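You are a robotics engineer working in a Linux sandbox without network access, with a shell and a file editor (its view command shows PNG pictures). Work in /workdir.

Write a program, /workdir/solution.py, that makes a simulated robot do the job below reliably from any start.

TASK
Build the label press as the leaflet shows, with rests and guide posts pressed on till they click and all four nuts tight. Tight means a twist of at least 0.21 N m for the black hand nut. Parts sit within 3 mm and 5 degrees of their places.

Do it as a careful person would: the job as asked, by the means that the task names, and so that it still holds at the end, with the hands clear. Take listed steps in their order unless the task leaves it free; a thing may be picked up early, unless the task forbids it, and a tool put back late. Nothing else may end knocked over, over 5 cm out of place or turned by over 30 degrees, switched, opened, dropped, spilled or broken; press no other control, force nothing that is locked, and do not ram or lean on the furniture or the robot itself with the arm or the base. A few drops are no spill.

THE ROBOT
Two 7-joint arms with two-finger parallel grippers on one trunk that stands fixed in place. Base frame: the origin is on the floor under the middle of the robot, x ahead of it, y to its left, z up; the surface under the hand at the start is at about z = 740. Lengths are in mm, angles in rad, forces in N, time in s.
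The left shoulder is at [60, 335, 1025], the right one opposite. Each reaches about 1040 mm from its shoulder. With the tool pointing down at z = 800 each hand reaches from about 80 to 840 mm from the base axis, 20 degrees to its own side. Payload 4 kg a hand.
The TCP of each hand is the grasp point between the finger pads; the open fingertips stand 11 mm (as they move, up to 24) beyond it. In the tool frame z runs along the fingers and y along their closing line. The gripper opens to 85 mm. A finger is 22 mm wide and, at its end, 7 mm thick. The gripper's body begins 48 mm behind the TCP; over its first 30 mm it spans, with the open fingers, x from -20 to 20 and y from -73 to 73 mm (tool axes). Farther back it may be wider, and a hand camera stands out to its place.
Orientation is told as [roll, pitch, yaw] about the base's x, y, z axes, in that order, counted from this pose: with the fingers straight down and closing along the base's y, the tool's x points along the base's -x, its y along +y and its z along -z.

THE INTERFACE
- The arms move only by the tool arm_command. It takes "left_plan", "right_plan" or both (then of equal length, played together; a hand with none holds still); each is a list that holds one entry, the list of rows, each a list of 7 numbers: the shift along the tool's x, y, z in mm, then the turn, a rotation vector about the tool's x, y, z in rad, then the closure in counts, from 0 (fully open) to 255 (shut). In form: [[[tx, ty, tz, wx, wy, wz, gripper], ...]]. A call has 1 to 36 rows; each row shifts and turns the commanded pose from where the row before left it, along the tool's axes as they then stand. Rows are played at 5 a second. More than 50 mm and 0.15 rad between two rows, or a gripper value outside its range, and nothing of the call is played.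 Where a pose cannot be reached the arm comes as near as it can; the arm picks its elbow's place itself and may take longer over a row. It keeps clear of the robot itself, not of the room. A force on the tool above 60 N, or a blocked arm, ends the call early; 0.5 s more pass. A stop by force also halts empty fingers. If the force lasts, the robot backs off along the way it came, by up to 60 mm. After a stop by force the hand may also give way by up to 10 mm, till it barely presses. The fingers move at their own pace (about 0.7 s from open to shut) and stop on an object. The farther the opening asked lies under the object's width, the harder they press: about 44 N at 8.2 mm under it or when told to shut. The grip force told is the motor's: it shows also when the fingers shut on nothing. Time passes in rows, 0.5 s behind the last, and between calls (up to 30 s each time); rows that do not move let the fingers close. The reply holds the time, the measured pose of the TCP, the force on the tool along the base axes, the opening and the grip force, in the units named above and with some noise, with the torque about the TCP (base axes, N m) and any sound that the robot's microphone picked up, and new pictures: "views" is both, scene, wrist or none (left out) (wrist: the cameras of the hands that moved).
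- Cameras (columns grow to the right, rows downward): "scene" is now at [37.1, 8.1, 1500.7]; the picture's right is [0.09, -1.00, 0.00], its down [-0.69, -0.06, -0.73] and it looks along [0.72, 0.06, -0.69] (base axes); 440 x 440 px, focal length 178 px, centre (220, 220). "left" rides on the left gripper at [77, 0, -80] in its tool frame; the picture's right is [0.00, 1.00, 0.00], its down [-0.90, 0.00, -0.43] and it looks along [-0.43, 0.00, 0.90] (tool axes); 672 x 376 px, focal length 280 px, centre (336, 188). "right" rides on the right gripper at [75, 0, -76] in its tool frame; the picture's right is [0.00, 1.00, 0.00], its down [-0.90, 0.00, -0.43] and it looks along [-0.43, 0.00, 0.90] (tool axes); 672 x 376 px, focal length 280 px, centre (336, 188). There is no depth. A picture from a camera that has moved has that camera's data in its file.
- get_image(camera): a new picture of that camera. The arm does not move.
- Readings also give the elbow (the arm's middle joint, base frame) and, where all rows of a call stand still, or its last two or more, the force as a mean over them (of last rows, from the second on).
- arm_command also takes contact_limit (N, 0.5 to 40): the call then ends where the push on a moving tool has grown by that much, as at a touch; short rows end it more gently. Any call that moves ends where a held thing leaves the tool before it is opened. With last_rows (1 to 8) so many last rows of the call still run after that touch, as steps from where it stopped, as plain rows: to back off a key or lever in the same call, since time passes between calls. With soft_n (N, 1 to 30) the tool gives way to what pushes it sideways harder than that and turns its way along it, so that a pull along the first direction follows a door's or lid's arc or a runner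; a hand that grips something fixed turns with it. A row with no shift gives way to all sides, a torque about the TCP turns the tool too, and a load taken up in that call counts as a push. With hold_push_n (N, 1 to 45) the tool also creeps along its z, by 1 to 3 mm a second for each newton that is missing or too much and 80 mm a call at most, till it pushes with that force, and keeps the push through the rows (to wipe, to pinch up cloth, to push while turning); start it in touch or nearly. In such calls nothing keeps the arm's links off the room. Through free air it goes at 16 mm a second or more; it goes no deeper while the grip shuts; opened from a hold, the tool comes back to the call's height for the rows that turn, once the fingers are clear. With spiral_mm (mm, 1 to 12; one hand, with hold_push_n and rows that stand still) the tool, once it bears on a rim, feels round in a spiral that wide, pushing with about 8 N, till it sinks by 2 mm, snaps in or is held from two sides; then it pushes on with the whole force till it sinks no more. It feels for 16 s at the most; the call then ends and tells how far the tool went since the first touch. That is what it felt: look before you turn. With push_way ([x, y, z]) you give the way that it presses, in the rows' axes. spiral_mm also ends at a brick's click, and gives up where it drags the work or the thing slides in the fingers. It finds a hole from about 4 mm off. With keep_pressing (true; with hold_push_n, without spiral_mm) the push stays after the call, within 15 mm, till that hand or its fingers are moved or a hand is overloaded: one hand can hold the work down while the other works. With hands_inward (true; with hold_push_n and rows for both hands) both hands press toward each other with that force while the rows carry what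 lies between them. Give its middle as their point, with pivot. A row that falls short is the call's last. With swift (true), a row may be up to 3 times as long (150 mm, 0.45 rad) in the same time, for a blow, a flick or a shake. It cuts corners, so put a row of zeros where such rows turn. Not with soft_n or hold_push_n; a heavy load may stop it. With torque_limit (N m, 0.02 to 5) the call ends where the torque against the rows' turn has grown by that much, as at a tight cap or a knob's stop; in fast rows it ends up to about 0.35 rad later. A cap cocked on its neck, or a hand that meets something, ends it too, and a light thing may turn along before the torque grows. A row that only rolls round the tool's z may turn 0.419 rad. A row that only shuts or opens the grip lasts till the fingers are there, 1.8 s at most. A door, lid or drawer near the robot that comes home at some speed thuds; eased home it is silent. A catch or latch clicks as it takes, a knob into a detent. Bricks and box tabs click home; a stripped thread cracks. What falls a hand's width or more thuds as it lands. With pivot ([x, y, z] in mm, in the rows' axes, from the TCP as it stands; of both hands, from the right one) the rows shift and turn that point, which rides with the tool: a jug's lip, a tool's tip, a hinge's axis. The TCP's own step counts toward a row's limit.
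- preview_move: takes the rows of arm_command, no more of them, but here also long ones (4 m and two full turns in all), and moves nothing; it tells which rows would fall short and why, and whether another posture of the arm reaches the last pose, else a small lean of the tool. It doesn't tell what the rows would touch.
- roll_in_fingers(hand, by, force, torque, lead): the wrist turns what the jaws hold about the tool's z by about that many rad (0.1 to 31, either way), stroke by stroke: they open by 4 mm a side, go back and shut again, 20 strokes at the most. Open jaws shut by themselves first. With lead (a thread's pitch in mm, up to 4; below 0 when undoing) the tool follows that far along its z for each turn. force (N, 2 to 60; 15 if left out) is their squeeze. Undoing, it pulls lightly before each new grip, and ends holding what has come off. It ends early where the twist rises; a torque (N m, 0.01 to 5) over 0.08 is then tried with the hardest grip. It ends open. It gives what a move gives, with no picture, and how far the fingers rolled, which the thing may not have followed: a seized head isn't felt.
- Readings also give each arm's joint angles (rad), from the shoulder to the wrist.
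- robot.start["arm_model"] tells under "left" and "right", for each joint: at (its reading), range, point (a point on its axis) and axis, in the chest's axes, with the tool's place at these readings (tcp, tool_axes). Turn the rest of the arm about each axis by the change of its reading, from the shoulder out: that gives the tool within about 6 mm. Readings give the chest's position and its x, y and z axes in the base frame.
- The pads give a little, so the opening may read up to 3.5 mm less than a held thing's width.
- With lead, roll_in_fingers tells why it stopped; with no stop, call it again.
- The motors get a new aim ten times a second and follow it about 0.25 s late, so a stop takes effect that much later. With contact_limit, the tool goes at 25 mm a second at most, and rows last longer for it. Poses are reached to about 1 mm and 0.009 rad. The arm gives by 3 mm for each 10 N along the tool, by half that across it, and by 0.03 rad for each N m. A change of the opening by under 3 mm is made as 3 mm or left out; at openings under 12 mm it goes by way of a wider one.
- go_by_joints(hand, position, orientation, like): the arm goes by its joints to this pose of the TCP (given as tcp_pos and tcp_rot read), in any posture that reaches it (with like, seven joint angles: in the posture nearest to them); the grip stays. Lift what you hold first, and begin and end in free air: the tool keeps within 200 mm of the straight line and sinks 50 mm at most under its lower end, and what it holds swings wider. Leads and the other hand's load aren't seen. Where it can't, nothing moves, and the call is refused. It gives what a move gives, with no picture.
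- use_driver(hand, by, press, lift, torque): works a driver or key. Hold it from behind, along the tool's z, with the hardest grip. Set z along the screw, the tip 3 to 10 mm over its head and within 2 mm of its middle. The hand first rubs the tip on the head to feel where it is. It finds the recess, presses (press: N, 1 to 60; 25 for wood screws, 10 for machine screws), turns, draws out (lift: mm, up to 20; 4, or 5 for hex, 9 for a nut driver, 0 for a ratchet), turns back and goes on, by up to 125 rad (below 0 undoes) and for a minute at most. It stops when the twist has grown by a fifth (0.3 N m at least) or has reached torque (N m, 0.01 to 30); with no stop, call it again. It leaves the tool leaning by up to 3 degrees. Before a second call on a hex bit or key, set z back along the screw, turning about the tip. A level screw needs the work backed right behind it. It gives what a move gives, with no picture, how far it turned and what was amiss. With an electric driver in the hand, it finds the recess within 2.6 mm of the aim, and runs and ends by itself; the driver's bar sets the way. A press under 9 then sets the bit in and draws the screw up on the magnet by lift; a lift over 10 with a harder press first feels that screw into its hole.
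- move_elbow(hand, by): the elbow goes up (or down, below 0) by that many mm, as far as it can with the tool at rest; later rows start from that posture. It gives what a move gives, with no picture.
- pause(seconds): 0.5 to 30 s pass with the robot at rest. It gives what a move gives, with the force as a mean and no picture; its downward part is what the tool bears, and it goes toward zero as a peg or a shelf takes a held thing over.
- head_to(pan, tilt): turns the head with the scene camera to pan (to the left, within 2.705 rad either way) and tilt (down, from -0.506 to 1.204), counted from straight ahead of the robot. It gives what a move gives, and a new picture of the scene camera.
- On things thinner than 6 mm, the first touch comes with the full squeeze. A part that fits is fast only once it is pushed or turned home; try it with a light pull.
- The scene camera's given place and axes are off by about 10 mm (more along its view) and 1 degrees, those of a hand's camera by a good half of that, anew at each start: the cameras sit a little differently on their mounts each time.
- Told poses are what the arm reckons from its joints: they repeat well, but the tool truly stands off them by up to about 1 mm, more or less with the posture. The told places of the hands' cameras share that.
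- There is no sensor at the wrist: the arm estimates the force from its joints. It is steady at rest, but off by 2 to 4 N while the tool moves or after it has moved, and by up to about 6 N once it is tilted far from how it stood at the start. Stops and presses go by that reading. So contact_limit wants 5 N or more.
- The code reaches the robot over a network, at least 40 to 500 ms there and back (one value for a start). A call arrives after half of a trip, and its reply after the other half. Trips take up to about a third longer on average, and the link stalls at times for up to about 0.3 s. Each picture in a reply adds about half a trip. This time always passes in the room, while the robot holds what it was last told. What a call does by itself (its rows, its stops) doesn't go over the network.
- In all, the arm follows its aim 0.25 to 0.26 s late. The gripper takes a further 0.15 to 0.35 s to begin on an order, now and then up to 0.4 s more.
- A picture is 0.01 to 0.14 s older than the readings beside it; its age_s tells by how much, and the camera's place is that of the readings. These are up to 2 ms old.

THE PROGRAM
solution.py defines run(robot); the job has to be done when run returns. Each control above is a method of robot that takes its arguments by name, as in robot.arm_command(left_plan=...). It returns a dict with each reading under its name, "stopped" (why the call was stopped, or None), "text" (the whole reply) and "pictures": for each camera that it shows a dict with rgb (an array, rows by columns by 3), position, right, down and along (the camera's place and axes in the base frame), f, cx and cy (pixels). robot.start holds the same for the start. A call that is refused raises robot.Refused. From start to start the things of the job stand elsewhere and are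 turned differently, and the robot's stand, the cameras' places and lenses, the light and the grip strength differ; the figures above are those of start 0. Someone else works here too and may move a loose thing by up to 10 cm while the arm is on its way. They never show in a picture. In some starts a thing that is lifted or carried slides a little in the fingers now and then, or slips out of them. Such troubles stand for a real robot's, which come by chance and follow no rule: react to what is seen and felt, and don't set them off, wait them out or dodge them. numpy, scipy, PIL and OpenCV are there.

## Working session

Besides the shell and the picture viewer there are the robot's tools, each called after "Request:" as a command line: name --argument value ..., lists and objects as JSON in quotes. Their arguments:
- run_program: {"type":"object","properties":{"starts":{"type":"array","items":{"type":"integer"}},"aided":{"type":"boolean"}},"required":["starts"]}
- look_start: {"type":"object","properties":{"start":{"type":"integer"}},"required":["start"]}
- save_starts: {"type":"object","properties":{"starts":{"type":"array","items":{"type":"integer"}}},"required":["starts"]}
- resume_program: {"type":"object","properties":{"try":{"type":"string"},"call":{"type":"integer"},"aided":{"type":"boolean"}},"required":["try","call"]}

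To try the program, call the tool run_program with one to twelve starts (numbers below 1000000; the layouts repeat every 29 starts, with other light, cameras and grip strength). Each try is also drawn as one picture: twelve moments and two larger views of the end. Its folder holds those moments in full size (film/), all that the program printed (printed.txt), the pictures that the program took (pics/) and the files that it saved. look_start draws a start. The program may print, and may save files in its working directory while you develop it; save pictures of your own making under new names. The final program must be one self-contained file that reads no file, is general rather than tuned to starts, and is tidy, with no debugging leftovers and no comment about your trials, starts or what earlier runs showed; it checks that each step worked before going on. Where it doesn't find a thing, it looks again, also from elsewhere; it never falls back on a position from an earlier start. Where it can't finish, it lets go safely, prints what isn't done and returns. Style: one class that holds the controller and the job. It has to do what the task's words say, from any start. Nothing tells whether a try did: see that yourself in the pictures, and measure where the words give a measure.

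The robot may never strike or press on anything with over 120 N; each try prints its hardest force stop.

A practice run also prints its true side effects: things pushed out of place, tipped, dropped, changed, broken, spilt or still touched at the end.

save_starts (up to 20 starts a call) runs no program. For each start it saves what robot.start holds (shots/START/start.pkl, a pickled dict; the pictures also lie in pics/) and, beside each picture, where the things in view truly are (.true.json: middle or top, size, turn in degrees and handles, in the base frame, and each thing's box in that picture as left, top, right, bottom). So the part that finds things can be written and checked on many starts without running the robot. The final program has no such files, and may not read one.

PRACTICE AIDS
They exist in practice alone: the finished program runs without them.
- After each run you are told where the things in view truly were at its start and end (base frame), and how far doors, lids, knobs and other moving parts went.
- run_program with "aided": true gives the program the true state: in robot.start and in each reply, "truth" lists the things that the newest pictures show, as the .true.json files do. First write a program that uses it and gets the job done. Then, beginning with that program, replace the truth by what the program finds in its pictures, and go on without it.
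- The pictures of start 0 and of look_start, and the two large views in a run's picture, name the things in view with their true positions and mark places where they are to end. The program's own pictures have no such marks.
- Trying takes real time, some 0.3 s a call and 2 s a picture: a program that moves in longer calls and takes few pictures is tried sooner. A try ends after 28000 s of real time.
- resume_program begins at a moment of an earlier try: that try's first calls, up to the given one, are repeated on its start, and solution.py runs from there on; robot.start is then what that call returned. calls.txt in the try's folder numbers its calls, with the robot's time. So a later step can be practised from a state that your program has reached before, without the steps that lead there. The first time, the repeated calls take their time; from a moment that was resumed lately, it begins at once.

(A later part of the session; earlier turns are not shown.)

```bash
cd /workdir && cmp solution.py final_a.py && echo identical && python3 -m py_compile solution.py && wc -l solution.py && grep -n -E "open\(|np\.load|pickle|imwrite|\.save\(|truth|start0|TODO|debug" solution.py | head -20; grep -n -E "^class |^def |^import |^from " solution.py
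```

```text
identical
1813 solution.py
12:import re
13:from contextlib import suppress
14:from functools import lru_cache, partial
15:from itertools import islice, product
16:from types import SimpleNamespace
18:import cv2
19:import numpy as np
20:from scipy.spatial.transform import Rotation
27:def pose(position=(0, 0, 0), turn=(0, 0, 0)):
36:def flat(x, y, z, yaw=0.0):
40:def inverse(frame):
44:def carry(frame, points):
48:def shifted(frame, by):
52:def raised(frame, by):
56:def at_least(frame, height):
60:def turn_of(frame):
64:def yaw_of(frame):
68:def tilt_of(frame):
72:def wrap(angle, period=2 * np.pi):
76:def norm(vector):
80:def alike(a, b, distance, angle):
84:def about_point(frame, point, turn):
89:def tool_pose(position, heading, lean):
98:def line(a, b, weight=1.0, painted=False, wall=0.0, step=3.0, most=50):
105:def circle(x, y, z, radius, weight=1.0, painted=False, wall=0.0, count=24):
112:def rectangle(x0, x1, y0, y1, z, **style):
117:def uprights(x0, x1, y0, y1, z0, z1, **style):
121:def shape(edges=(), boxes=(), rods=(), outlined=(), **facts):
129:def merged(members):
140:def pieces_of(form):
147:def edges_from(form, eye):
159:def hidden(form, points, eye, slack=0.25):
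184:def fingertip(opening):
189:def gripper_shape(opening):
201:def surface_of(form, step=3.0):
218:def hand_shape(opening):
226:def lowest(form, frame):
230:def body_of(form):
235:def middle_of(form):
240:def inside_of(form):
246:def radius_of(form):
250:def distances_to(form, frame, points):
261:def distance_to(form, frame, points):
265:def points_of(things):
269:def cells_of(points):
274:def height_map(things):
281:def depths_in(ground, points):
285:def overlap(a, b):
303:def board_shape():
321:def slab_shape(x, y, height, holes, groove=None, **facts):
332:def round_shape(body, stubs=(), rings=(), **facts):
342:def bar_shape():
354:def screen_shape():
407:def project(view, points, camera=None):
412:def on_level(view, pixels, z):
420:def pick_up(image, pixels):
427:def in_sight(view, points, others=(), border=4):
437:def visible_edges(view, form, frame, others=()):
455:def edge_strength(view, edges, pixels, normals, reach):
468:def match_edges(view, form, frame, others, reach):
487:def misfit(view, match, frame, camera=None):
492:def solve(residuals, weights, start, spread, scale):
506:def fit(views, form, frame, spread, others=(), reaches=(4, 3, 2, 1.5), about=None):
528:def edge_match(view, points, tangents):
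542:def search(view, form, frames, reach, others=()):
561:def solve_mount(views, matches, board):
580:def colour_masks(view):
607:def colour_share(view, form, frame, others=(), colour=None):
618:def lookalikes(view, form, things):
625:def colour_peaks(view, form, level, others, count):
660:def refit(view, form, frame, reach, others=()):
670:def shows_whole(view, form, frame, others=()):
680:def confirm(view, form, frame, reach, others=(), least=0.75):
688:def detect(view, form, others=()):
697:def stray_colour(view, form, things):
709:def places_to_try(view, form, spot, things):
717:def likely_poses(views, form, near, things):
760:def levelled(form, frame):
769:def grounded(form, frame):
775:def socket_shows(view, frame):
784:def detect_fallen(views, form, near, things):
816:def table_edge(view):
824:def on_table(board):
828:def sight_board(view, guess, turns):
836:def detect_board(view):
861:def heading_of(tool):
865:def from_shoulder(hand, point):
869:def bearing(hand, point):
874:def stretch(hand, tool):
881:def within_reach(hand, tool, reach=REACH):
888:def between(start, goal, share):
897:def way(start, goal, step):
906:def skimming(tools, load, things):
919:def closure_for(opening):
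923:def grip_pose(grip, lean):
932:def level_grips(form, frame, lean, new_lean):
964:def awkwardness(hand, tool, opening, obstacles):
977:def turn_costs(hand, frame, turns, tool_in_part, opening, obstacles):
984:def cheapest(plans):
989:def camera_pose(picture):
1000:class PressBuilder:
1812:def run(robot):
```

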